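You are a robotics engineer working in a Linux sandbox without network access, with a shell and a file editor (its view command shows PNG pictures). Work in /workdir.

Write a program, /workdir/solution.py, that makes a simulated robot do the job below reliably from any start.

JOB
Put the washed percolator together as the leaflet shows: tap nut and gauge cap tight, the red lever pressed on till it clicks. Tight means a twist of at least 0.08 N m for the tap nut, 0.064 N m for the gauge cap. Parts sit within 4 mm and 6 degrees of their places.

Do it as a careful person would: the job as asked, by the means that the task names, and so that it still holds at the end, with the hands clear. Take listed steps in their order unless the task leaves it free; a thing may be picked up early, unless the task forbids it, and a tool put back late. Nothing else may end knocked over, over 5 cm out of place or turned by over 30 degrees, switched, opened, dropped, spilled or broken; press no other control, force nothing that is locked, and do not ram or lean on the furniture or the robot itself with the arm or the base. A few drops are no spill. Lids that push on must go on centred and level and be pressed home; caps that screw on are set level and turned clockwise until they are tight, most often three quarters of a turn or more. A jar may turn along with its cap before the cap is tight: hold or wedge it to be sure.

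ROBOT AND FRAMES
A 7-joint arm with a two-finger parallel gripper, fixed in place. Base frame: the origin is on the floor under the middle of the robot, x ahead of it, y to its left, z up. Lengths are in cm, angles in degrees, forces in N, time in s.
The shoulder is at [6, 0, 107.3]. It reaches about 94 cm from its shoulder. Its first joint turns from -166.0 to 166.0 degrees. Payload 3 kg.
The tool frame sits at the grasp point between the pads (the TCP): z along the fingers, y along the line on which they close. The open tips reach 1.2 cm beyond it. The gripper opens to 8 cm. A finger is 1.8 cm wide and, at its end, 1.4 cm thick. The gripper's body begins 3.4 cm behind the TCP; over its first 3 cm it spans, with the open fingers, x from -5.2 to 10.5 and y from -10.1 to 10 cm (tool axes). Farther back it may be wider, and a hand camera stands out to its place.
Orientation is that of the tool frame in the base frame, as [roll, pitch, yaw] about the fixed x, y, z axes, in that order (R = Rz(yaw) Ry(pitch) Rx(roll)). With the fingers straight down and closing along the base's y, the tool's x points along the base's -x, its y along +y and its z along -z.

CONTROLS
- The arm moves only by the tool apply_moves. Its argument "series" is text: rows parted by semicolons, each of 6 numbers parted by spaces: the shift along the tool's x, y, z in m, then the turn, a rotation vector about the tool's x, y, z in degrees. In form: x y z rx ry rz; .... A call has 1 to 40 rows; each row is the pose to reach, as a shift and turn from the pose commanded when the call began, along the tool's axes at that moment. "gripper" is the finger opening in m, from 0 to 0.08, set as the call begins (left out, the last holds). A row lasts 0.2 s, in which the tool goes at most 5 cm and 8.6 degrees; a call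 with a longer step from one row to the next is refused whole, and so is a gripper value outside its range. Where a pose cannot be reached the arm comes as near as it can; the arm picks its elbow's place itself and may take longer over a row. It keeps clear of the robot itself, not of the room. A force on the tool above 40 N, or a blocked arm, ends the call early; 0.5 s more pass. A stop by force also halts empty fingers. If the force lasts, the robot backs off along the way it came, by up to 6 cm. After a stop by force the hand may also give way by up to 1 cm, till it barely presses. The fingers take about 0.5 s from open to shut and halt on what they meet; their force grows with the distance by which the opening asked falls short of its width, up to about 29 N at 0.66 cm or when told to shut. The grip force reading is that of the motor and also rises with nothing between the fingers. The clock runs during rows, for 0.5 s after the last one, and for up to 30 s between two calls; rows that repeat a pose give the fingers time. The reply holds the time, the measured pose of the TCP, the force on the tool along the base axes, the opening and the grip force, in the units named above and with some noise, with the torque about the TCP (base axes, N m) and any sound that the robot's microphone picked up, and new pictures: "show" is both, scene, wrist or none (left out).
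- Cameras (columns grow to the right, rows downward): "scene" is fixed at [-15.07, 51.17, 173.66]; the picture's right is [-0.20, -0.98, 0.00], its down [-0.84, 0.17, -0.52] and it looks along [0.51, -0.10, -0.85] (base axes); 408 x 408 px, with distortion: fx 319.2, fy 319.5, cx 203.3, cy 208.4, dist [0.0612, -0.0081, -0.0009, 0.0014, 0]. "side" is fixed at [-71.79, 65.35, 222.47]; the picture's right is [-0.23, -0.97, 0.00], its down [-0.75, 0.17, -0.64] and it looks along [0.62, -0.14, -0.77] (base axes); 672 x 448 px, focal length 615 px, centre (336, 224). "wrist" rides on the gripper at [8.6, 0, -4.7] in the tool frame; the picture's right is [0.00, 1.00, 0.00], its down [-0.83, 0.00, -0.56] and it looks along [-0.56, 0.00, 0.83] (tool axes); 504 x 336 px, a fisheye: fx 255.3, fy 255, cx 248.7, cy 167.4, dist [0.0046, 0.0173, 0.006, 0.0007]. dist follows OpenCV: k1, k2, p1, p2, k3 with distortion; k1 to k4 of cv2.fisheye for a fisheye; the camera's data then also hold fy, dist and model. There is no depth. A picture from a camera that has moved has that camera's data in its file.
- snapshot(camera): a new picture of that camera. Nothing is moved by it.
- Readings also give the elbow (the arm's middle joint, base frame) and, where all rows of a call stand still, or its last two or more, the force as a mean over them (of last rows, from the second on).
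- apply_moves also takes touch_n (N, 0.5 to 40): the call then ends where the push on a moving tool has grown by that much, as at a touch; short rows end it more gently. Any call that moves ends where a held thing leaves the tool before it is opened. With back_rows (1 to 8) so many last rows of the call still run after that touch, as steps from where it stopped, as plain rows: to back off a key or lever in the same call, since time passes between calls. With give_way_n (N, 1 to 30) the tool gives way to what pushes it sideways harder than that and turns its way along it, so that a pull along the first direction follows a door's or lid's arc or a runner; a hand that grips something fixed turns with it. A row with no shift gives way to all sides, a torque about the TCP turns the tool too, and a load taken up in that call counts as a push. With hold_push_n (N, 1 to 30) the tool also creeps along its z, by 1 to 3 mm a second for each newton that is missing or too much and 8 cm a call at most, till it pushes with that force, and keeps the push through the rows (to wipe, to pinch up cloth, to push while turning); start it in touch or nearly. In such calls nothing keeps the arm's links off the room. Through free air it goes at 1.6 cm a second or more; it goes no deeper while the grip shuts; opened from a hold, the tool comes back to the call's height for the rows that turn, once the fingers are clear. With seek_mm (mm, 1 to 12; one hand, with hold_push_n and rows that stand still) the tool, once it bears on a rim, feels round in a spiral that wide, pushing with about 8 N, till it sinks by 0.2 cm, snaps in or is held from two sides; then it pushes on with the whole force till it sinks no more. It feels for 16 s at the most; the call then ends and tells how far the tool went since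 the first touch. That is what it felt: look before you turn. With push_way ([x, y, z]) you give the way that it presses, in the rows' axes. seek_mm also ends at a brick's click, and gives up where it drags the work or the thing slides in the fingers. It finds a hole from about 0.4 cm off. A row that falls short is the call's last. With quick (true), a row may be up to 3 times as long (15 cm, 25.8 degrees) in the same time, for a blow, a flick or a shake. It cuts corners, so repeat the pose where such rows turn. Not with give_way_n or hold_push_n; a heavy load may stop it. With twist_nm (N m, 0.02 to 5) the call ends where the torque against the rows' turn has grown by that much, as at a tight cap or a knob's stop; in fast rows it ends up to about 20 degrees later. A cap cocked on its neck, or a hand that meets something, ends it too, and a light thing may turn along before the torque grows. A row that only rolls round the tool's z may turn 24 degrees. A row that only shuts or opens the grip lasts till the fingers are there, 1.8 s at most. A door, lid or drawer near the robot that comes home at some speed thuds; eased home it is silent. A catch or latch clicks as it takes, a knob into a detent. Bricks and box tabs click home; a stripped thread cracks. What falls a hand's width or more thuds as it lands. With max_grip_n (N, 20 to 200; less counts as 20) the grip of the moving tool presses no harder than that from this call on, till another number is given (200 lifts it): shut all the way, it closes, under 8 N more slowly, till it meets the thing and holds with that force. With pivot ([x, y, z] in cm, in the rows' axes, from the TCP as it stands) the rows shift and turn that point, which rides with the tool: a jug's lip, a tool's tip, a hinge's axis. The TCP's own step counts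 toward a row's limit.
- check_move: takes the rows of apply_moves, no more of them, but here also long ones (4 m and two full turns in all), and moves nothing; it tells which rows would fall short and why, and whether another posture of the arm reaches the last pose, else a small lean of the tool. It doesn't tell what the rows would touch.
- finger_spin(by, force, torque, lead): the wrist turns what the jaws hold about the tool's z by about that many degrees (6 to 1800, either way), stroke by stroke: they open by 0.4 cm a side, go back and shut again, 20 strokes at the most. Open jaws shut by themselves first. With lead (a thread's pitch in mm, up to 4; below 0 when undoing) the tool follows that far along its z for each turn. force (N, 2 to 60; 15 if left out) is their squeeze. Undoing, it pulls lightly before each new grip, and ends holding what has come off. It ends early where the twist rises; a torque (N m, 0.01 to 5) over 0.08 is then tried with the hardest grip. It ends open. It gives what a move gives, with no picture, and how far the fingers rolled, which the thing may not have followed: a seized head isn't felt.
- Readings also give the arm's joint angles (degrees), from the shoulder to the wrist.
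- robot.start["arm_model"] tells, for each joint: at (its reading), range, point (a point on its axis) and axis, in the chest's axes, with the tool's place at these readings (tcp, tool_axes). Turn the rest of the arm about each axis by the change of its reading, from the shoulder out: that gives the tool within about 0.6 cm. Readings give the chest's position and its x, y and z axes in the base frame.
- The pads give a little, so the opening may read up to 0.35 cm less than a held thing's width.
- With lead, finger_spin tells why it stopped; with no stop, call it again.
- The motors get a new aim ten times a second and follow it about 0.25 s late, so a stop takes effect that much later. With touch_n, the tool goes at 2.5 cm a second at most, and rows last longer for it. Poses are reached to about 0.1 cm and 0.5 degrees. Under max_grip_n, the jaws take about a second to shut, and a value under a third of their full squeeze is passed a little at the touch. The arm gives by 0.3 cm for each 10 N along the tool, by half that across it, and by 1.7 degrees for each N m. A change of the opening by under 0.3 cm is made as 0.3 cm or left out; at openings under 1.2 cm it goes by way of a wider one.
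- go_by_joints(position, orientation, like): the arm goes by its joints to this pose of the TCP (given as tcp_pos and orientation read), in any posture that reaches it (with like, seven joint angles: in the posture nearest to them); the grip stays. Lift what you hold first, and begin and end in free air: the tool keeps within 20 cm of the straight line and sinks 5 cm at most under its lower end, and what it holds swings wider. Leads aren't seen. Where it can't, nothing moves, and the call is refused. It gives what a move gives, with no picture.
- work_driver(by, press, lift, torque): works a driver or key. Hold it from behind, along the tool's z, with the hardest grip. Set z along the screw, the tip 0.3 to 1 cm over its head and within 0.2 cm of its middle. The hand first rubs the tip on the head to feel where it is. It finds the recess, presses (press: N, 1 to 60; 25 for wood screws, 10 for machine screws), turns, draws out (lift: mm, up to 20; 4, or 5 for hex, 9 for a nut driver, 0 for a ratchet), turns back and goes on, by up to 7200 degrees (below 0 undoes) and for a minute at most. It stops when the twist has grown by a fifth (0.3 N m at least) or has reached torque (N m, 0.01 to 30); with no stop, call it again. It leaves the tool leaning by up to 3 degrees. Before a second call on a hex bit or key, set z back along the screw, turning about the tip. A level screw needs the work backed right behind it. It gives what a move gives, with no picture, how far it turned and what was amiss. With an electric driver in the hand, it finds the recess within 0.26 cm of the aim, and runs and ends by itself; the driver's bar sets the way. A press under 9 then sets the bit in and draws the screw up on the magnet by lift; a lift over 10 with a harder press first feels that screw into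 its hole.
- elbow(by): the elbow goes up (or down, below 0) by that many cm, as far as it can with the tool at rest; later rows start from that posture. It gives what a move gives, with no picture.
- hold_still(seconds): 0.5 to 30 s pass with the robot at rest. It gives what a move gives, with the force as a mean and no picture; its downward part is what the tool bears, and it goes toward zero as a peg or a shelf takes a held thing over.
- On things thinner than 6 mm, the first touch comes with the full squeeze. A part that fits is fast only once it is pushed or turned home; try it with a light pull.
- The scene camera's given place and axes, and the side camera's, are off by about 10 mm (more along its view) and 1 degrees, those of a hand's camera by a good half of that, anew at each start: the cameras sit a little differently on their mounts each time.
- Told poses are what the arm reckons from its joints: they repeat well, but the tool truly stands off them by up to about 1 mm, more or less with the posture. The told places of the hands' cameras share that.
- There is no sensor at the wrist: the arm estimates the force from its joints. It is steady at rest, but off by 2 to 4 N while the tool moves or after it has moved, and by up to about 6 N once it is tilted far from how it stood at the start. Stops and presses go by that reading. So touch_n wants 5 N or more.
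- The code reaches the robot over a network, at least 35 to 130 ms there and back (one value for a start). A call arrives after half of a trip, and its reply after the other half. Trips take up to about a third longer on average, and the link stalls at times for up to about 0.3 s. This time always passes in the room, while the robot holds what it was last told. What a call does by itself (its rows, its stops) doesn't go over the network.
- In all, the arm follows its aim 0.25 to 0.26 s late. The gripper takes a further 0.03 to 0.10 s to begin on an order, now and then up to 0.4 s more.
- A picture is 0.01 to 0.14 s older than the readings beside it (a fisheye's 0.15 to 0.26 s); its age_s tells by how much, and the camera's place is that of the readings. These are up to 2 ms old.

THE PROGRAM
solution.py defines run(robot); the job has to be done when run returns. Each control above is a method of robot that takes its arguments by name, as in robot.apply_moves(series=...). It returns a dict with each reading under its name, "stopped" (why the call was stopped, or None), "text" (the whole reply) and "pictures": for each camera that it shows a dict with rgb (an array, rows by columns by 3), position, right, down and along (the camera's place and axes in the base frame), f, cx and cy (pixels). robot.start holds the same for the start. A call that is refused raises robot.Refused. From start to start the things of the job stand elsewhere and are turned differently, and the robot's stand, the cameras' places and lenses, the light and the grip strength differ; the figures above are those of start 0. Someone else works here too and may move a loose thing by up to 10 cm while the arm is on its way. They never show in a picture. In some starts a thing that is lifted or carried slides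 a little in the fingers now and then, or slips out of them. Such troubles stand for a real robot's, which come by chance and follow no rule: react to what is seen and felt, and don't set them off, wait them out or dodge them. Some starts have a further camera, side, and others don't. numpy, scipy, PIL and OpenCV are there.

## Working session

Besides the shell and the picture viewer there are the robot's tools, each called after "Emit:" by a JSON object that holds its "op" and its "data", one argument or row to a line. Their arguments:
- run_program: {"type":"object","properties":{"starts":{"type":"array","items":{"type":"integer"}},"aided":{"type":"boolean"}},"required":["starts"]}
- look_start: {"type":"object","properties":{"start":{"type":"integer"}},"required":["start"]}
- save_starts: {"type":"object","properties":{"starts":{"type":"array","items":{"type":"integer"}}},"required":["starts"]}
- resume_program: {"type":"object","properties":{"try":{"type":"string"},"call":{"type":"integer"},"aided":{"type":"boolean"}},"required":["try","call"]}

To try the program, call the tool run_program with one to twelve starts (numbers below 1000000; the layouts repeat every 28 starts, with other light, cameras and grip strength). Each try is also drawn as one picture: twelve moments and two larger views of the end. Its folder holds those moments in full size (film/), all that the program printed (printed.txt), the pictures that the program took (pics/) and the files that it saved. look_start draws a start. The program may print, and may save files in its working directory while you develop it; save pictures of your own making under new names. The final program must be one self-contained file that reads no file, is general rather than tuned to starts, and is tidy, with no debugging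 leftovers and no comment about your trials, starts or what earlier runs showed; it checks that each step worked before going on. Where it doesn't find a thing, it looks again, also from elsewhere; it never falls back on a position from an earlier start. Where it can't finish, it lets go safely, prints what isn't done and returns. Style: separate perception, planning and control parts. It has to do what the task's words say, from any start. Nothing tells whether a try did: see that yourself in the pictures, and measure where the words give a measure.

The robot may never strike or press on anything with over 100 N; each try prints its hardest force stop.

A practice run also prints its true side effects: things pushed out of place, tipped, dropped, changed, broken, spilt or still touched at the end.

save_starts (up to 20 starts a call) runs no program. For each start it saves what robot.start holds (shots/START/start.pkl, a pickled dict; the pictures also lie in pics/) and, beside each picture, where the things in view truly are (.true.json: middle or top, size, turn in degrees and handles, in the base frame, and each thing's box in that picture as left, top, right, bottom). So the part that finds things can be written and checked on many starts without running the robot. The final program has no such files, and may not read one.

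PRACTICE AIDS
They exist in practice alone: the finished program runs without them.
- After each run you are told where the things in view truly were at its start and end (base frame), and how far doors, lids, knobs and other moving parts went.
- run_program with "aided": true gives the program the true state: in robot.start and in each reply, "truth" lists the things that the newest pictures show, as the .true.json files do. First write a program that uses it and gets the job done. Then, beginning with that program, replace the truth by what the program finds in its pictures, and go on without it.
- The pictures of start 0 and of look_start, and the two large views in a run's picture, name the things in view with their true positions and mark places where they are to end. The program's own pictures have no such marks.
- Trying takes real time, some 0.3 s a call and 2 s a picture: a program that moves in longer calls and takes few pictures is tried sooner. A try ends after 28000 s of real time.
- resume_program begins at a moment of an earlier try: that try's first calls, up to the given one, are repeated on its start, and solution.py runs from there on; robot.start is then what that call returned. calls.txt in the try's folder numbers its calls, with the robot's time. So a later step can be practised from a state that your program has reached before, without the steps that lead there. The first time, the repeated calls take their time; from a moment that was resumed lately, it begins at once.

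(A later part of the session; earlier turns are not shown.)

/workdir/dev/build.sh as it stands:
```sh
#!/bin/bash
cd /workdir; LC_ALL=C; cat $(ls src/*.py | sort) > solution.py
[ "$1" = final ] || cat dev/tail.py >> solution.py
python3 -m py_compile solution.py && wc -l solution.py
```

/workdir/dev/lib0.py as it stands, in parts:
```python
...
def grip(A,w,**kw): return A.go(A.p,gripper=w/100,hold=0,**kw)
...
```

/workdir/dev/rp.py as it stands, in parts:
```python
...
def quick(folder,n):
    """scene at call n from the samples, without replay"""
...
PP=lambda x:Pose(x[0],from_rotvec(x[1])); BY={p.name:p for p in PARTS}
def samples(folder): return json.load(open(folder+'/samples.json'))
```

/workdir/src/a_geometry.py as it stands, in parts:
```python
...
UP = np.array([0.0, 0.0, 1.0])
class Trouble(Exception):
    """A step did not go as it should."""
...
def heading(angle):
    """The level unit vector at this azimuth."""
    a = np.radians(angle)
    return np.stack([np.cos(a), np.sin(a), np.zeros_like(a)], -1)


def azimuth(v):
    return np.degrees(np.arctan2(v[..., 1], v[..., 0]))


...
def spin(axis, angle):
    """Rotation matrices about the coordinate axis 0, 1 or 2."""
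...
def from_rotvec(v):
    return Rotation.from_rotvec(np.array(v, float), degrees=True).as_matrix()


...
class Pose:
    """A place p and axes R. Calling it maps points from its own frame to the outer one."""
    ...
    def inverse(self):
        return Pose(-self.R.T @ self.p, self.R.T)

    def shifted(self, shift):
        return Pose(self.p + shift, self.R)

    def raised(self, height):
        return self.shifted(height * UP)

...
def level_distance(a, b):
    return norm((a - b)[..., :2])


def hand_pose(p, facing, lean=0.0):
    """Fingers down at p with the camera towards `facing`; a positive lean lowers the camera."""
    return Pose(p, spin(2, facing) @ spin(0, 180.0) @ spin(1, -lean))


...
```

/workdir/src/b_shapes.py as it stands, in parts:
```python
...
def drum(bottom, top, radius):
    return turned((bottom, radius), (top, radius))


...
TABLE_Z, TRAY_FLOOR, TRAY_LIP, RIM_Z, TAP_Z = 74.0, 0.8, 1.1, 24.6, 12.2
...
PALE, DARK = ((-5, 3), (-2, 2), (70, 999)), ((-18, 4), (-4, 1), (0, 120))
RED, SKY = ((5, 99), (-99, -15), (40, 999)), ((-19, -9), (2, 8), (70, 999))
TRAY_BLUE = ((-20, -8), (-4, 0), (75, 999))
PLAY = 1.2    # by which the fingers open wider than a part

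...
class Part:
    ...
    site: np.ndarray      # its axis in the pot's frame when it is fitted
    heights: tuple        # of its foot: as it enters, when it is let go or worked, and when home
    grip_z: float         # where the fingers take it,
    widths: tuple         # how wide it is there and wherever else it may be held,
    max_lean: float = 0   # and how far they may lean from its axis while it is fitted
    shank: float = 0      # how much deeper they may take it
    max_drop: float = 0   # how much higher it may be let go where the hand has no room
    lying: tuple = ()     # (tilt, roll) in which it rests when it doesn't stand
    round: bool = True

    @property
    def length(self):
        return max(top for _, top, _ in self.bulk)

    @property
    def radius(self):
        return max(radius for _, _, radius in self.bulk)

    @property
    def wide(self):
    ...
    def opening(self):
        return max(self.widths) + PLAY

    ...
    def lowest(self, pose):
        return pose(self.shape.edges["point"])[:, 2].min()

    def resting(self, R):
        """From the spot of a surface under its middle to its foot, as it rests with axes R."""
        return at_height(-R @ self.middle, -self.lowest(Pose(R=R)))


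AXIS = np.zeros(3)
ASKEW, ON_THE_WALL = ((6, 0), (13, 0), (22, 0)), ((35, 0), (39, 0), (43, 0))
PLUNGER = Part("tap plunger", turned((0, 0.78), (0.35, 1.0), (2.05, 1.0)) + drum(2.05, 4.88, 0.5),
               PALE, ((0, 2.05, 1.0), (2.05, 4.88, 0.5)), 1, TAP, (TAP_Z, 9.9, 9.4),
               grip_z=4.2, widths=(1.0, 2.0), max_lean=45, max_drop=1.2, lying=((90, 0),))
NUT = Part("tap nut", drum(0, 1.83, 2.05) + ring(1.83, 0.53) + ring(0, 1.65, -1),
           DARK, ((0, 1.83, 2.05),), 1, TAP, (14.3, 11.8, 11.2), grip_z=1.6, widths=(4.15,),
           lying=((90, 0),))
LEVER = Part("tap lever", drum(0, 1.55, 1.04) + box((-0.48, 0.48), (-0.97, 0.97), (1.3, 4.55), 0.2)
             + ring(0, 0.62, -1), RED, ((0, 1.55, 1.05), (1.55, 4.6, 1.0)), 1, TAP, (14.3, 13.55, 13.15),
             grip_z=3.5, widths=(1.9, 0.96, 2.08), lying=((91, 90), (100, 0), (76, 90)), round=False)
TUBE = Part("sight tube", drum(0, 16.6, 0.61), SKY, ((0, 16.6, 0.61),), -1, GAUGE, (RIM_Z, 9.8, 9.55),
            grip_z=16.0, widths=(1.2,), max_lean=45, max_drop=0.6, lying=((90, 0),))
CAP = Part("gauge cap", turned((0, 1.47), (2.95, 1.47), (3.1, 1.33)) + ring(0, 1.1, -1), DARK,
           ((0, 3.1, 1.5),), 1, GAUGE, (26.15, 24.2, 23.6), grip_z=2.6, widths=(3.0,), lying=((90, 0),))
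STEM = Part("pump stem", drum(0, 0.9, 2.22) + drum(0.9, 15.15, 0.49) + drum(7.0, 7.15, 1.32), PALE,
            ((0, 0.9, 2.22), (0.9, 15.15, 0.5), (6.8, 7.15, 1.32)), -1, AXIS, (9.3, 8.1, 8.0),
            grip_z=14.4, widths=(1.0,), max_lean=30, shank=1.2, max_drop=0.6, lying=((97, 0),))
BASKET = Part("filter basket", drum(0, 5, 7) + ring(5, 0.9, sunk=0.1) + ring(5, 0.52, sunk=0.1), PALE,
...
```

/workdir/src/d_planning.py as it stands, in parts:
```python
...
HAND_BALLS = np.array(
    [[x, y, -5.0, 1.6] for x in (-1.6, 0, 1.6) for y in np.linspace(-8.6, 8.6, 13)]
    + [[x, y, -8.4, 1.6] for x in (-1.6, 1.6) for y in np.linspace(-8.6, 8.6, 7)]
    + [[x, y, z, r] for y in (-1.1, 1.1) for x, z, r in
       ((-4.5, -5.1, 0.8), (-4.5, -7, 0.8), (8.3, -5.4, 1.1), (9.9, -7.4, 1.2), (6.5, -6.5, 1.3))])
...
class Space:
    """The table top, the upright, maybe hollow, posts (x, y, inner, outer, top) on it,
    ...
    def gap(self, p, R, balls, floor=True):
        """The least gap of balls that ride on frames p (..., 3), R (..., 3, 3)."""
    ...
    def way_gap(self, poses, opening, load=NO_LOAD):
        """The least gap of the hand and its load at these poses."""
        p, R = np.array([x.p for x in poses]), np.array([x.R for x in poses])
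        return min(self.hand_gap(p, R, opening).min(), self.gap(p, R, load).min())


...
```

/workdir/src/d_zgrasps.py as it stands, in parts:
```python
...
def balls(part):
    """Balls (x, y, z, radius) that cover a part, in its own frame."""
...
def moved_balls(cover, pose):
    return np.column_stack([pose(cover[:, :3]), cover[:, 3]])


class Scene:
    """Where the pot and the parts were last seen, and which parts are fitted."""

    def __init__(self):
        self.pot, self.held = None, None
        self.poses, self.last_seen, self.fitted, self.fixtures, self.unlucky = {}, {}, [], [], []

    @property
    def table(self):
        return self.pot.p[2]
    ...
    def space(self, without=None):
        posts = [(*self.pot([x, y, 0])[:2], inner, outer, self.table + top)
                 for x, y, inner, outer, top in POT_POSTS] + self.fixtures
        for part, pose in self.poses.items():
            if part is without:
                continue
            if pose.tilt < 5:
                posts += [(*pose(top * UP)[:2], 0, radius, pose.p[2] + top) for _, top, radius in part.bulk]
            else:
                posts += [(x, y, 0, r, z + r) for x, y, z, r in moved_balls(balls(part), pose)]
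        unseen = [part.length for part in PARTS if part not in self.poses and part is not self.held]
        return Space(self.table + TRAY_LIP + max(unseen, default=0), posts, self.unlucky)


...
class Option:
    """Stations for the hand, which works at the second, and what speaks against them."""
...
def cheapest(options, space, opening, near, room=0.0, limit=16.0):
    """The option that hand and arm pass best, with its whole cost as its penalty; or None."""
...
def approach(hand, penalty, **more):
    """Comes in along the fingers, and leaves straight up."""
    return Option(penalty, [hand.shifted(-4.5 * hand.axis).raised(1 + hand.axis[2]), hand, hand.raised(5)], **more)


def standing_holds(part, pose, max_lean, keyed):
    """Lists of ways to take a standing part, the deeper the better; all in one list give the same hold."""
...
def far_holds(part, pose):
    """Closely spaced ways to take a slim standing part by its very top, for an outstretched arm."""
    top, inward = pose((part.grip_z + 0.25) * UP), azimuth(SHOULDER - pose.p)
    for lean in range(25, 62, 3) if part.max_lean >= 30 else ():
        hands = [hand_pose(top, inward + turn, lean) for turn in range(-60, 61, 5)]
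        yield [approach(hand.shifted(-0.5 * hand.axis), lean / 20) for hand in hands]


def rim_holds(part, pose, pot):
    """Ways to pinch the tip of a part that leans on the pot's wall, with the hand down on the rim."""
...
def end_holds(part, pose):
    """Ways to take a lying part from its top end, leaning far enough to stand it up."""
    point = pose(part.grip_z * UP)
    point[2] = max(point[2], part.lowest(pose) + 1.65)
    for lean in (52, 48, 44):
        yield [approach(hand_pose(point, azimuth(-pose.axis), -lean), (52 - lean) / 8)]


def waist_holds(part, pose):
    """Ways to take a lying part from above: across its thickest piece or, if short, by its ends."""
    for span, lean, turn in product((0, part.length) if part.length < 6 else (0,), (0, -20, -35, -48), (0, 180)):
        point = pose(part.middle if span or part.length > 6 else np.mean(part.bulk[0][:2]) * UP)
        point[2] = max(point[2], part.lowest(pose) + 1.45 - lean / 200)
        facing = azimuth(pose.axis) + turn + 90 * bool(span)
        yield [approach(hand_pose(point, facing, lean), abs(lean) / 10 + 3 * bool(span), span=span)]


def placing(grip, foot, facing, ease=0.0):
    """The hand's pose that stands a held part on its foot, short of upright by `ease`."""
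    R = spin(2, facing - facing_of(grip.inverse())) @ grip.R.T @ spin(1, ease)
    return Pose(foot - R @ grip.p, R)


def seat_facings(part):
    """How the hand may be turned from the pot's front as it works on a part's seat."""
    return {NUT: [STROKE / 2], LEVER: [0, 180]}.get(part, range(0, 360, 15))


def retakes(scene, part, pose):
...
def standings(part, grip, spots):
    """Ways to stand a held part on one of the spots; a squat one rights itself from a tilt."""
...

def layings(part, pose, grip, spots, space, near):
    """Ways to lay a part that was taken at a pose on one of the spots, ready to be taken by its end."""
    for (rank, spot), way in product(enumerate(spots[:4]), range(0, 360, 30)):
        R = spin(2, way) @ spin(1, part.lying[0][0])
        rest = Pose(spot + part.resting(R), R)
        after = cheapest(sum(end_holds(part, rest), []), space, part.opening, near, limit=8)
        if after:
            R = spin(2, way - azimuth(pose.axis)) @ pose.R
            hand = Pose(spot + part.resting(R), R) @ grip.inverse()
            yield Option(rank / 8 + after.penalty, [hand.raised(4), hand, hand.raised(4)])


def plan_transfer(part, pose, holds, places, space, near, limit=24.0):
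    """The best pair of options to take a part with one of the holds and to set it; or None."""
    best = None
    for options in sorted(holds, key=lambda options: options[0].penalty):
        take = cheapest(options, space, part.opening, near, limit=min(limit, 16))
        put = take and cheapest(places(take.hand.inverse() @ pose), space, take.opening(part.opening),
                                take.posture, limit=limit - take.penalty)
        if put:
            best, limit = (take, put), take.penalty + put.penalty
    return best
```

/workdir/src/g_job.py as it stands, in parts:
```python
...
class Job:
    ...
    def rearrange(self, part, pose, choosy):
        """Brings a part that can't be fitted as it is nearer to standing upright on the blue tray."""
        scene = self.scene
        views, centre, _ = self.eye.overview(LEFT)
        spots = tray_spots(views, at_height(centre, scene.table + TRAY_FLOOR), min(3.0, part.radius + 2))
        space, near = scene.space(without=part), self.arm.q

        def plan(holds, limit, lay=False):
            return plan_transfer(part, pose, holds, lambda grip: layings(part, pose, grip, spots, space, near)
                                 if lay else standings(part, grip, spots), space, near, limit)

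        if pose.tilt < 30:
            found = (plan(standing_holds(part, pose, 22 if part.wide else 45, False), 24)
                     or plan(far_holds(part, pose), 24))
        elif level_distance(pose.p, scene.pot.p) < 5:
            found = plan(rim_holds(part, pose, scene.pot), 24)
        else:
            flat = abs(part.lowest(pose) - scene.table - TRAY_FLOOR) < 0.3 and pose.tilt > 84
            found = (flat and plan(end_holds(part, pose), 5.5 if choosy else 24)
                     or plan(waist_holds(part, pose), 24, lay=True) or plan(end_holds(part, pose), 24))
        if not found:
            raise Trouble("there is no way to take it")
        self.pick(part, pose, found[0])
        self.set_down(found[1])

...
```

View /workdir/view/a.png

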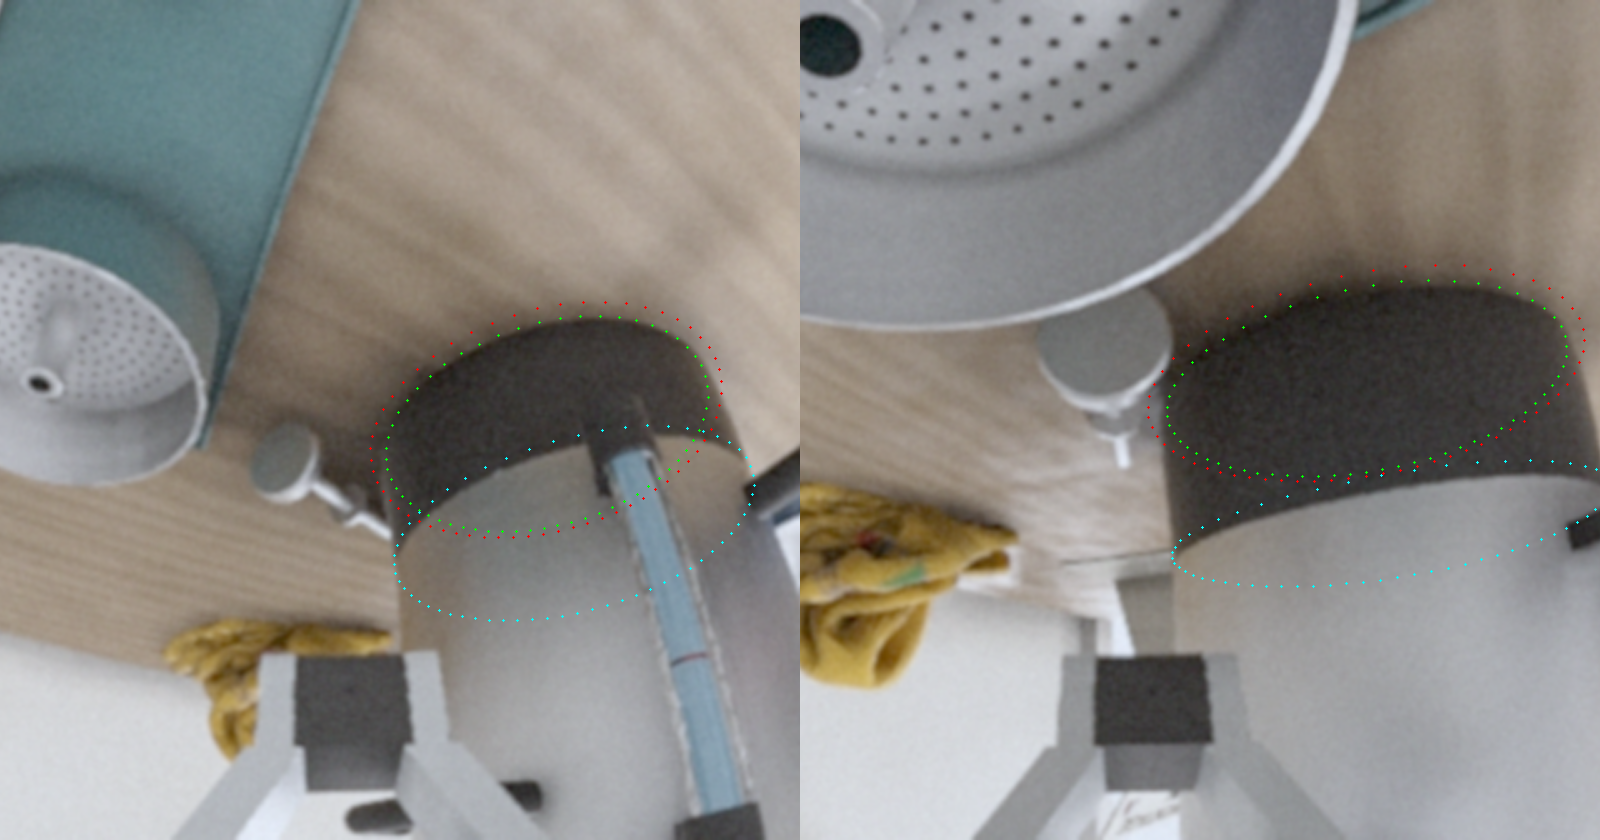

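```bash
cd /workdir; python3 - <<'EOF'
p='src/b_shapes.py'; s=open(p).read()
s=s.replace('''TRAY_BLUE = ((-20, -8), (-4, 0), (75, 999))
''','''MIRROR, TRAY_BLUE = ((-5, 13), (-2, 3), (45, 999)), ((-20, -8), (-4, 0), (75, 999))
''')
s=s.replace('''    round: bool = True

    @property
    def length''','''    waists: tuple = ()    # (z, width) where it is taken across as it lies; width 0 is the usual one
    round: bool = True

    @property
    def length''')
s=s.replace('''max_lean=45, max_drop=1.2, lying=((90, 0),))''','''max_lean=45, max_drop=1.2, lying=LEVEL, waists=((1.0, 0),))''')
s=s.replace('''widths=(4.15,),
           lying=((90, 0),))''','''widths=(4.15,),
           lying=LEVEL, waists=((0.9, 0),))''')
s=s.replace('''lying=((91, 90), (100, 0), (76, 90)), round=False)''','''lying=((91, 90), (100, 0), (76, 90)),
             waists=((0.8, 0),), round=False)''')
s=s.replace('''max_lean=45, max_drop=0.6, lying=((90, 0),))''','''max_lean=45, max_drop=0.6, lying=LEVEL,
            waists=((8.3, 0), (12.5, 0), (4, 0), (15.5, 0), (1, 0)))''')
s=s.replace('''grip_z=2.6, widths=(3.0,), lying=((90, 0),))''','''grip_z=2.6, widths=(3.0,),
           lying=LEVEL, waists=((1.55, 0),))''')
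s=s.replace("drum(7.0, 7.15, 1.32), PALE,","drum(7.0, 7.15, 1.32), MIRROR,")
s=s.replace('''max_drop=0.6, lying=((97, 0),))''','''max_drop=0.6, lying=((97, 0),),
            waists=((4, 0), (10, 0), (13.5, 0), (0.45, 4.45)))''')
s=s.replace("ASKEW, ON_THE_WALL = ((6, 0)","LEVEL, ASKEW, ON_THE_WALL = ((90, 0),), ((6, 0)")
open(p,'w').write(s)

p='src/d_zgrasps.py'; s=open(p).read()
s=s.replace('''class Scene:
''','''def posts_of(part, pose):
    """Posts that cover a part at a pose."""
    if pose.tilt < 5:
        return [(*pose(top * UP)[:2], 0, radius, pose.p[2] + top) for _, top, radius in part.bulk]
    return [(x, y, 0, radius, z + radius) for x, y, z, radius in moved_balls(balls(part), pose)]


class Scene:
''')
old=s[s.index("        for part, pose in self.poses.items():\n            if part is without"):s.index("        unseen = ")]
s=s.replace(old,'''        posts += [post for part, pose in self.poses.items() if part is not without for post in posts_of(part, pose)]
''')
s=s.replace("    point = pose(part.grip_z * UP)\n    point[2]","    point = pose((part.grip_z - part.shank) * UP)\n    point[2]")
old=s[s.index('def waist_holds'):s.index('def placing')]
new='''def waist_holds(part, pose):
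    """Ways to take a lying part from above: across its axis, or by both faces of its foot or of all of it."""
    way, itself = azimuth(pose.axis), Space(0, posts_of(part, pose))
    span, short = (part.bulk[0][1], 2.0) if part is STEM else (part.length, 0)
    dip = from_rotvec((pose.tilt - 90) * heading(way + 90))

    def over(z, lean):
        return np.maximum(pose(z * UP), [-np.inf, -np.inf, part.lowest(pose) + 1.45 + abs(lean) / 200])

    for lean, turn in product((0, -20, 15, -35, 30, -48), (0, 180)):
        for rank, (z, width) in enumerate(part.waists):
            hand = hand_pose(over(z, lean), way + turn, lean)
            if itself.gap(hand.p, hand.R, HAND_BALLS) > 0:
                yield [approach(hand, abs(lean) / 10 + rank / 2, span=width)]
        if span < 6:
            hand = Pose(over(span / 2, lean), dip @ hand_pose(AXIS, way + turn + 90, lean).R)
            yield [approach(hand.shifted(-short * hand.axis), abs(lean) / 10 + 3, span=span)]


'''
s=s.replace(old,new)
old=s[s.index('def layings'):s.index('def plan_transfer')]
new='''def beds(part, spots, space, near):
    """Poses on the spots in which a part has room to lie and can be taken by its end, with their costs."""
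    for (rank, spot), way in product(enumerate(spots[:4]), range(0, 360, 30 if part.length < 6 else 15)):
        R = spin(2, way) @ spin(1, part.lying[0][0])
        rest = Pose(spot + part.resting(R), R)
        if space.gap(rest.p, R, balls(part), floor=False) > 0.5:
            after = cheapest(sum(end_holds(part, rest), []), space, part.opening, near, limit=8)
            if after:
                yield spot, way, rank / 8 + after.penalty


def layings(part, pose, grip, beds):
    """Ways to lay a part that was taken at a pose on one of the beds."""
    for spot, way, cost in beds:
        R = spin(2, way - azimuth(pose.axis)) @ pose.R
        hand = Pose(spot + part.resting(R), R) @ grip.inverse()
        yield Option(cost, [hand.raised(4), hand, hand.raised(4)])


'''
s=s.replace(old,new)
open(p,'w').write(s)

p='src/g_job.py'; s=open(p).read()
old=s[s.index("        def plan(holds, limit, lay=False)"):s.index("        if not found:\n            raise Trouble(\"there is no way to take it\")")]
new='''        def to_stand(holds, limit=24):
            return plan_transfer(part, pose, holds, lambda grip: standings(part, grip, spots), space, near, limit)

        def to_lay(holds):
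            places = list(beds(part, spots, space, near))
            return plan_transfer(part, pose, holds, lambda grip: layings(part, pose, grip, places), space, near)

        if pose.tilt < 30:
            found = (to_stand(standing_holds(part, pose, 22 if part.wide else 45, False))
                     or to_stand(far_holds(part, pose)))
        elif level_distance(pose.p, scene.pot.p) < 5:
            found = to_stand(rim_holds(part, pose, scene.pot))
        else:
            on_tray = abs(part.lowest(pose) - scene.table - TRAY_FLOOR) < 0.3
            flat = pose.tilt > 84 and (on_tray or part.length > 6)
            found = (flat and to_stand(end_holds(part, pose), 5.5 if choosy else 24)
                     or to_lay(waist_holds(part, pose)) or to_stand(end_holds(part, pose)))
'''
s=s.replace(old,new)
open(p,'w').write(s)
EOF
dev/build.sh final; cat > dev/t15.py <<'EOF'
exec(open('/workdir/dev/rp.py').read())
for f,n in (('038_start80',259),('038_start60',338),('032_start1',278),('025_start33',315)):
    f='runs/'+f; job=quick(f,n); sc=job.scene
    S=[s for s in samples(f) if s['kind']=='search' and s['part']=='pump stem' and s['truth'][2]>80 and level_distance(PP(s['pose'])(STEM.middle),np.array(s['truth'][0]))<1.2]
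    pose=PP(max(S,key=lambda s:s['q'])['pose']); sc.poses[STEM]=pose; space=sc.space(without=STEM); near=job.arm.q
    t0=time.time(); out=[]
    for opts in waist_holds(STEM,pose):
        o=cheapest(opts,space,STEM.opening,near)
        if o: out.append((round(o.penalty,1),round(pose.inverse()(o.hand.p)[2],1),o.span,round(180-o.hand.tilt),round(space.way_gap(o.stations,o.opening(2.2)),1)))
    print(f,'%.0fs'%(time.time()-t0),[tuple(map(float,x)) for x in sorted(out)[:6]])
EOF
timeout 550 python3 dev/t15.py
```

```text
1788 solution.py
runs/038_start80 0s []
runs/038_start60 0s []
runs/032_start1 0s []
runs/025_start33 0s []
```

```bash
cd /workdir; ls; ls dev; wc -l src/*; cat dev/t15.py; cat dev/rp.py
```

```text
__pycache__
dev
pics
runs
shots
solution.py
src
start0
view
bi.sh
build.sh
cal.pkl
cam0.py
circ.py
collect.py
data.py
fake.py
h0.npy
inject.py
kin.py
kin0.py
kin1.py
l1.py
l2.py
l3.py
l4.py
l5.py
l6.py
l7.py
lib0.py
mk_collect.py
mont.py
mount.py
old
p1.py
p10.py
p2.py
p3.py
p4.py
p5.py
p6.py
p7.py
p8.py
p9.py
parts.pkl
probe_rim.py
probe_tq.py
q1.py
resume.py
rp.py
src_bak_1
summ.py
t1.py
t10.py
t11.py
t12.py
t13.py
t14.py
t15.py
t2.py
t3.py
t4.py
t5.py
t6.py
t7.py
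t8.py
t9.py
tail.py
tf.sh
truth.py
v0.py
w0.py
  132 src/a_geometry.py
  192 src/b_shapes.py
  388 src/c_vision.py
  267 src/d_planning.py
  274 src/d_zgrasps.py
  100 src/e_arm.py
  159 src/f_eye.py
  276 src/g_job.py
 1788 total
exec(open('/workdir/dev/rp.py').read())
for f,n in (('038_start80',259),('038_start60',338),('032_start1',278),('025_start33',315)):
    f='runs/'+f; job=quick(f,n); sc=job.scene
    S=[s for s in samples(f) if s['kind']=='search' and s['part']=='pump stem' and s['truth'][2]>80 and level_distance(PP(s['pose'])(STEM.middle),np.array(s['truth'][0]))<1.2]
    pose=PP(max(S,key=lambda s:s['q'])['pose']); sc.poses[STEM]=pose; space=sc.space(without=STEM); near=job.arm.q
    t0=time.time(); out=[]
    for opts in waist_holds(STEM,pose):
        o=cheapest(opts,space,STEM.opening,near)
        if o: out.append((round(o.penalty,1),round(pose.inverse()(o.hand.p)[2],1),o.span,round(180-o.hand.tilt),round(space.way_gap(o.stations,o.opening(2.2)),1)))
    print(f,'%.0fs'%(time.time()-t0),[tuple(map(float,x)) for x in sorted(out)[:6]])
# replay of a try's log: rp(folder, upto) runs the present code against the logged replies
exec(open('/workdir/dev/v0.py').read())
import json
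from PIL import Image
class Done(BaseException): pass
import functools
@functools.lru_cache(64)
def load(folder):
    L=json.load(open(folder+'/log.json'))
    return L
def snaps(folder): return [n for n,x in enumerate(load(folder)) if x[0]=='snapshot']
def pic(folder,L,n):
    n=sorted(int(os.path.basename(x)[:3]) for x in glob.glob(folder+'/pics/*wrist.png'))[1:][snaps(folder).index(n)]
    p=json.load(open('%s/pics/%03d_wrist.json'%(folder,n))); p['rgb']=np.array(Image.open('%s/pics/%03d_wrist.png'%(folder,n)).convert('RGB')); return p
class Replay:
    replay=True
    class Refused(Exception): pass
    def __init__(s,folder,upto=1e9): s.f=folder; s.L=load(folder); s.start=s.L[0][2]; s.n=0; s.upto=upto
    def __getattr__(s,name):
        def call(**k):
            s.n+=1
            if s.n>=len(s.L) or s.n>s.upto or s.L[s.n][0]!=name: print('replay ends at',s.n,name); raise Done()
            r=s.L[s.n][2]
            if not isinstance(r,dict): raise s.Refused(r)
            r=dict(r)
            if name=='snapshot': r['pictures']={'wrist':pic(s.f,s.L,s.n)}
            return r
        return call
def hand_at(L,n):
    while 'tcp_pos' not in L[n][2]: n-=1
    r=L[n][2]; return Pose(r['tcp_pos'],Rotation.from_euler('xyz',r['orientation'],degrees=True).as_matrix()),r['grip_width']
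def vw(folder,L,n,cal): return View(pic(folder,L,n),*hand_at(L,n),cal)
def state(folder):
    S=json.load(open(folder+'/state.json')); P=lambda x:Pose(*x)
    return Calibration(P(S['cal']),tuple(S['gains'])),P(S['pot'])

TOLD=Pose([8.6,0,-4.7],spin(2,90)@spin(0,-34.0))
def vj(folder,n,w,cal=None):
    cal=cal or state(folder)[0]; p=pic(folder,None,n)
    told=Pose(p['position'],Rotation.from_matrix(np.array([p[k] for k in('right','down','along')]).T).as_matrix())
    return View(p,told@TOLD.inverse(),w,cal)
def replay(folder,upto):
    global job
    os.makedirs('/tmp/rp',exist_ok=True); R=Replay(os.path.abspath(folder),upto); job=Job(R)
    try:
        job.eye.survey(); job.eye.take_stock()
        for part in PARTS: job.fit(part)
    except (Done,Trouble) as e: pass
    return job
def quick(folder,n):
    """scene at call n from the samples, without replay"""
    L=load(folder); cal,pot=state(folder); R=Replay(folder); R.start=[x[2] for x in L[:n+1] if 'orientation' in x[2]][-1]; R.n=n; job=Job(R); job.eye.calibration=cal; sc=job.scene; sc.pot=pot
    job.eye.mount=TOLD@cal.correction
    for s in samples(folder):
        if s['ns'][-1]<=n and (s['q']>.5 or s['kind']=='sight_held'):
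            sc.pot=PP(s['pot']); p=BY[s['part']]
            if s['kind']=='sight_held': sc.poses.pop(p,None); job.hold(p,PP(s['pose']))
            else:
                sc.poses[p]=PP(s['pose']); job.hold(None,None)
                if s['kind']=='search_seat' and p not in sc.fitted: sc.fitted.append(p)
    return job
PP=lambda x:Pose(x[0],from_rotvec(x[1])); BY={p.name:p for p in PARTS}
def samples(folder): return json.load(open(folder+'/samples.json'))
```

```bash
cd /workdir; cat src/a_geometry.py src/b_shapes.py
```

```text
"""Puts the percolator together: tap, sight gauge, pump, basket, plate and lid.

Lengths are in cm, angles in degrees, forces in N. The file has four parts: the shapes of
the things, perception (hand camera), planning (arm model) and control (moves and job steps).
"""
from contextlib import suppress
from copy import copy
from dataclasses import dataclass, replace
from functools import cached_property
from itertools import product

import cv2
import numpy as np
from scipy import ndimage
from scipy.spatial import ConvexHull
from scipy.spatial.transform import Rotation

# ======================================================================================
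# Geometry
# ======================================================================================

UP = np.array([0.0, 0.0, 1.0])


class Trouble(Exception):
    """A step did not go as it should."""


def norm(v):
    return np.linalg.norm(v, axis=-1)


def unit(v):
    v = np.asarray(v, float)
    return v / (norm(v)[..., None] + 1e-12)


def heading(angle):
    """The level unit vector at this azimuth."""
    a = np.radians(angle)
    return np.stack([np.cos(a), np.sin(a), np.zeros_like(a)], -1)


def azimuth(v):
    return np.degrees(np.arctan2(v[..., 1], v[..., 0]))


def wrap(angle):
    return (angle + 180.0) % 360.0 - 180.0


def angle_between(a, b):
    return np.degrees(np.arccos(np.clip(unit(a) @ unit(b), -1, 1)))


def at_height(p, z):
    return np.array([p[0], p[1], z])


def spin(axis, angle):
    """Rotation matrices about the coordinate axis 0, 1 or 2."""
    a = np.radians(angle)
    i, j = (axis + 1) % 3, (axis + 2) % 3
    R = np.zeros(np.shape(a) + (3, 3))
    R[..., axis, axis] = 1
    R[..., i, i] = R[..., j, j] = np.cos(a)
    R[..., j, i], R[..., i, j] = np.sin(a), -np.sin(a)
    return R


def from_rotvec(v):
    return Rotation.from_rotvec(np.array(v, float), degrees=True).as_matrix()


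def to_rotvec(R):
    return Rotation.from_matrix(R).as_rotvec(degrees=True)


class Pose:
    """A place p and axes R. Calling it maps points from its own frame to the outer one."""

    def __init__(self, p=(0, 0, 0), R=np.eye(3)):
        self.p, self.R = np.array(p, float), np.array(R, float)

    def __call__(self, points):
        return np.asarray(points, float) @ self.R.T + self.p

    def __matmul__(self, other):
        return Pose(self(other.p), self.R @ other.R)

    @property
    def axis(self):
        return self.R[:, 2]

    @property
    def tilt(self):
        return angle_between(self.axis, UP)

    def inverse(self):
        return Pose(-self.R.T @ self.p, self.R.T)

    def shifted(self, shift):
        return Pose(self.p + shift, self.R)

    def raised(self, height):
        return self.shifted(height * UP)

    def nudged(self, x, frame):
        """Shifted by x[:3] and turned by x[3:] about a frame's origin, along that frame's axes."""
        return frame @ Pose(x[:3], from_rotvec(x[3:])) @ frame.inverse() @ self


def grid(centre, reach, step, levels=(0.0,)):
    """Spots within a level distance of the centre, at these heights above it."""
    ticks = np.arange(-int(reach / step), int(reach / step) + 1) * step
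    offsets = np.stack(np.meshgrid(ticks, ticks, levels), -1).reshape(-1, 3)
    return centre + offsets[norm(offsets[:, :2]) <= reach + 1e-6]


def level_distance(a, b):
    return norm((a - b)[..., :2])


def hand_pose(p, facing, lean=0.0):
    """Fingers down at p with the camera towards `facing`; a positive lean lowers the camera."""
    return Pose(p, spin(2, facing) @ spin(0, 180.0) @ spin(1, -lean))


def facing_of(hand):
    return azimuth(hand.R[:, 1]) + 90


# ======================================================================================
# The shapes of the things
# ======================================================================================

EDGE = np.dtype([("point", float, 3), ("along", float, 3), ("faces", float, (2, 3)),
                 ("crease", bool), ("body", bool), ("ridge", bool), ("sunk", float)])


class Shape:
    """Convex bodies, each given by the planes of its faces, and points along visible edges."""

    def __init__(self, bodies=(), edges=()):
        self.bodies, self.edges = list(bodies), np.array(edges if len(edges) else [], EDGE)

    def __add__(self, other):
        return Shape(self.bodies + other.bodies, np.concatenate([self.edges, other.edges]))

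    def moved(self, pose):
        edges, back = self.edges.copy(), pose.inverse().p
        edges["point"] = pose(edges["point"])
        edges["along"], edges["faces"] = edges["along"] @ pose.R.T, edges["faces"] @ pose.R.T
        return Shape([np.column_stack([planes[:, :3] @ pose.R.T, planes[:, 3] + planes[:, :3] @ back])
                      for planes in self.bodies], edges)

    def around(self, point, reach):
        """The same bodies with only the edges near an upright line."""
        return Shape(self.bodies, self.edges[level_distance(self.edges["point"], point) < reach])

    def entry(self, eye, rays):
        """How far from the eye each ray enters a body; infinite where it passes them all."""
        nearest = np.full(rays.shape[:-1], np.inf)
        for planes in self.bodies:
            slope = rays @ planes[:, :3].T + 1e-12
            reach = -(planes[:, :3] @ eye + planes[:, 3]) / slope
            first, last = np.where(slope < 0, reach, 0).max(-1), np.where(slope > 0, reach, np.inf).min(-1)
            nearest = np.where(first < last - 0.02, np.minimum(first, nearest), nearest)
        return nearest

    def outline(self, eye):
        """The edge points that an eye at this place sees."""
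        edges = self.edges
        front = np.einsum("nkj,nj->nk", edges["faces"], eye - edges["point"]) > 0
        edges = edges[(front.sum(1) == 1) | (edges["crease"] & front.any(1))]
        rays = edges["point"] + edges["sunk"][:, None] * edges["faces"][:, 0] - eye
        return edges[self.entry(eye, unit(rays)) > norm(rays) - 0.12]


def hull(corners):
    body = ConvexHull(corners)
    normals, edges = body.equations[:, :3], []
    for i, neighbours in enumerate(body.neighbors):
        for j in neighbours[neighbours > i]:
            bend = normals[i] @ normals[j]
            if bend < 0.9999:
                a, b = body.points[np.intersect1d(body.simplices[i], body.simplices[j])]
                count = int(norm(b - a) / 0.3) + 1
                edges += [(a + (k + 0.5) / count * (b - a), unit(b - a), normals[[i, j]],
                           bend < 0.7, True, False, 0) for k in range(count)]
    return Shape([np.unique(body.equations.round(5), axis=0)], edges)


def spokes(radius):
    count = int(28 + 6 * radius)
    return heading(np.arange(count) * 360 / count)


def turned(*profile):
    """A convex body of revolution through (height, radius) pairs."""
    around = spokes(max(radius for _, radius in profile))
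    return hull(np.concatenate([radius * around + z * UP for z, radius in profile]))


def drum(bottom, top, radius):
    return turned((bottom, radius), (top, radius))


def box(xs, ys, zs, bevel=0.0):
    corners = np.array([[x, y, z] for x in xs for y in ys for z in zs], float)
    inward = bevel * np.sign(corners.mean(0) - corners)
    return hull(np.concatenate([corners + inward * cut for cut in 1 - np.eye(3)]))


def ring(z, radius, side=1, ridge=False, sunk=0.0):
    """A hole's edge or a thin bright ridge on an upper (side 1) or lower (-1) face at height z."""
    return Shape(edges=[(radius * spoke + (z - side * sunk) * UP, np.cross(UP, spoke), [side * UP] * 2,
                         True, False, ridge, sunk) for spoke in spokes(radius)])


# The pot's frame stands on the table under its middle, with x towards the tap.
TABLE_Z, TRAY_FLOOR, TRAY_LIP, RIM_Z, TAP_Z = 74.0, 0.8, 1.1, 24.6, 12.2
HOLDER_RADIUS, HOLDER_HEIGHT = 1.5, 3.0    # of the socket that the sight tube waits in
TAP, GAUGE = 17.47 * heading(0), 13.5 * heading(45)
POT_WALL = Shape([box((9.75, 10.0), (-1.8, 1.8), (0, RIM_Z - 0.2)).moved(Pose(R=spin(2, turn))).bodies[0]
                  for turn in range(0, 360, 20)])
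POT_RIM = ring(RIM_Z - 0.07, 9.83, ridge=True)
POT_FITTINGS = (POT_WALL + (drum(8.9, TAP_Z, 1.59) + ring(TAP_Z, 1.09, sunk=0.25)).moved(Pose(TAP))
                + (drum(22.3, RIM_Z, 1.04) + ring(RIM_Z, 0.64, sunk=0.16)).moved(Pose(GAUGE)))
POT = POT_FITTINGS + POT_RIM + ring(9.3, 2.82, ridge=True)

# Colours, as ranges of warmth (red over blue, %), greenness (%) and brightness.
PALE, DARK = ((-5, 3), (-2, 2), (70, 999)), ((-18, 4), (-4, 1), (0, 120))
RED, SKY = ((5, 99), (-99, -15), (40, 999)), ((-19, -9), (2, 8), (70, 999))
MIRROR, TRAY_BLUE = ((-5, 13), (-2, 3), (45, 999)), ((-20, -8), (-4, 0), (75, 999))
PLAY = 1.2    # by which the fingers open wider than a part


@dataclass(eq=False)
class Part:
    """A loose part. Its frame is at its foot, with z along its axis as it is fitted."""
    name: str
    shape: Shape
    tint: tuple
    bulk: tuple           # (bottom, top, radius) of the drums that cover it
    side: int             # of the pot where it is looked for first: 1 left, -1 right
    site: np.ndarray      # its axis in the pot's frame when it is fitted
    heights: tuple        # of its foot: as it enters, when it is let go or worked, and when home
    grip_z: float         # where the fingers take it,
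    widths: tuple         # how wide it is there and wherever else it may be held,
    max_lean: float = 0   # and how far they may lean from its axis while it is fitted
    shank: float = 0      # how much deeper they may take it
    max_drop: float = 0   # how much higher it may be let go where the hand has no room
    lying: tuple = ()     # (tilt, roll) in which it rests when it doesn't stand
    waists: tuple = ()    # (z, width) where it is taken across as it lies; width 0 is the usual one
    round: bool = True

    @property
    def length(self):
        return max(top for _, top, _ in self.bulk)

    @property
    def radius(self):
        return max(radius for _, _, radius in self.bulk)

    @property
    def wide(self):
        return self.radius > 3

    @property
    def middle(self):
        return UP * self.length / 2

    @property
    def opening(self):
        return max(self.widths) + PLAY

    @property
    def distance(self):
        """From how far the camera sees it best."""
        return 13 + 0.55 * max(self.length, 2 * self.radius)

    def lowest(self, pose):
        return pose(self.shape.edges["point"])[:, 2].min()

    def resting(self, R):
        """From the spot of a surface under its middle to its foot, as it rests with axes R."""
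        return at_height(-R @ self.middle, -self.lowest(Pose(R=R)))


AXIS = np.zeros(3)
LEVEL, ASKEW, ON_THE_WALL = ((90, 0),), ((6, 0), (13, 0), (22, 0)), ((35, 0), (39, 0), (43, 0))
PLUNGER = Part("tap plunger", turned((0, 0.78), (0.35, 1.0), (2.05, 1.0)) + drum(2.05, 4.88, 0.5),
               PALE, ((0, 2.05, 1.0), (2.05, 4.88, 0.5)), 1, TAP, (TAP_Z, 9.9, 9.4),
               grip_z=4.2, widths=(1.0, 2.0), max_lean=45, max_drop=1.2, lying=LEVEL, waists=((1.0, 0),))
NUT = Part("tap nut", drum(0, 1.83, 2.05) + ring(1.83, 0.53) + ring(0, 1.65, -1),
           DARK, ((0, 1.83, 2.05),), 1, TAP, (14.3, 11.8, 11.2), grip_z=1.6, widths=(4.15,),
           lying=LEVEL, waists=((0.9, 0),))
LEVER = Part("tap lever", drum(0, 1.55, 1.04) + box((-0.48, 0.48), (-0.97, 0.97), (1.3, 4.55), 0.2)
             + ring(0, 0.62, -1), RED, ((0, 1.55, 1.05), (1.55, 4.6, 1.0)), 1, TAP, (14.3, 13.55, 13.15),
             grip_z=3.5, widths=(1.9, 0.96, 2.08), lying=((91, 90), (100, 0), (76, 90)),
             waists=((0.8, 0),), round=False)
TUBE = Part("sight tube", drum(0, 16.6, 0.61), SKY, ((0, 16.6, 0.61),), -1, GAUGE, (RIM_Z, 9.8, 9.55),
            grip_z=16.0, widths=(1.2,), max_lean=45, max_drop=0.6, lying=LEVEL,
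            waists=((8.3, 0), (12.5, 0), (4, 0), (15.5, 0), (1, 0)))
CAP = Part("gauge cap", turned((0, 1.47), (2.95, 1.47), (3.1, 1.33)) + ring(0, 1.1, -1), DARK,
           ((0, 3.1, 1.5),), 1, GAUGE, (26.15, 24.2, 23.6), grip_z=2.6, widths=(3.0,),
           lying=LEVEL, waists=((1.55, 0),))
STEM = Part("pump stem", drum(0, 0.9, 2.22) + drum(0.9, 15.15, 0.49) + drum(7.0, 7.15, 1.32), MIRROR,
            ((0, 0.9, 2.22), (0.9, 15.15, 0.5), (6.8, 7.15, 1.32)), -1, AXIS, (9.3, 8.1, 8.0),
            grip_z=14.4, widths=(1.0,), max_lean=30, shank=1.2, max_drop=0.6, lying=((97, 0),),
            waists=((4, 0), (10, 0), (13.5, 0), (0.45, 4.45)))
BASKET = Part("filter basket", drum(0, 5, 7) + ring(5, 0.9, sunk=0.1) + ring(5, 0.52, sunk=0.1), PALE,
              ((0, 5, 7),), -1, AXIS, (23.15, 16.8, 15.2), grip_z=4.8, widths=(1.8,), max_lean=15, max_drop=1.8,
              lying=ASKEW)
PLATE = Part("spreader plate", drum(0, 0.35, 7.19) + drum(0.35, 2.03, 1.08) + ring(2.03, 0.52), PALE,
             ((0, 0.35, 7.19), (0.35, 2.03, 1.08)), -1, AXIS, (23.15, 20.25, 20.22),
             grip_z=1.8, widths=(2.15,), max_lean=10, max_drop=1.2, lying=ASKEW)
LID = Part("percolator lid", drum(0, 1.2, 9.4) + turned((1.2, 10.3), (2.7, 2)) + drum(3.6, 5.06, 1.66), PALE,
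           ((0, 1.6, 10.3), (1.6, 2.7, 7), (2.7, 5.06, 1.66)), 1, AXIS, (RIM_Z, 23.7, 23.68),
           grip_z=4.3, widths=(3.3,), lying=ASKEW)
PARTS = (PLUNGER, NUT, LEVER, TUBE, CAP, STEM, BASKET, PLATE, LID)
```

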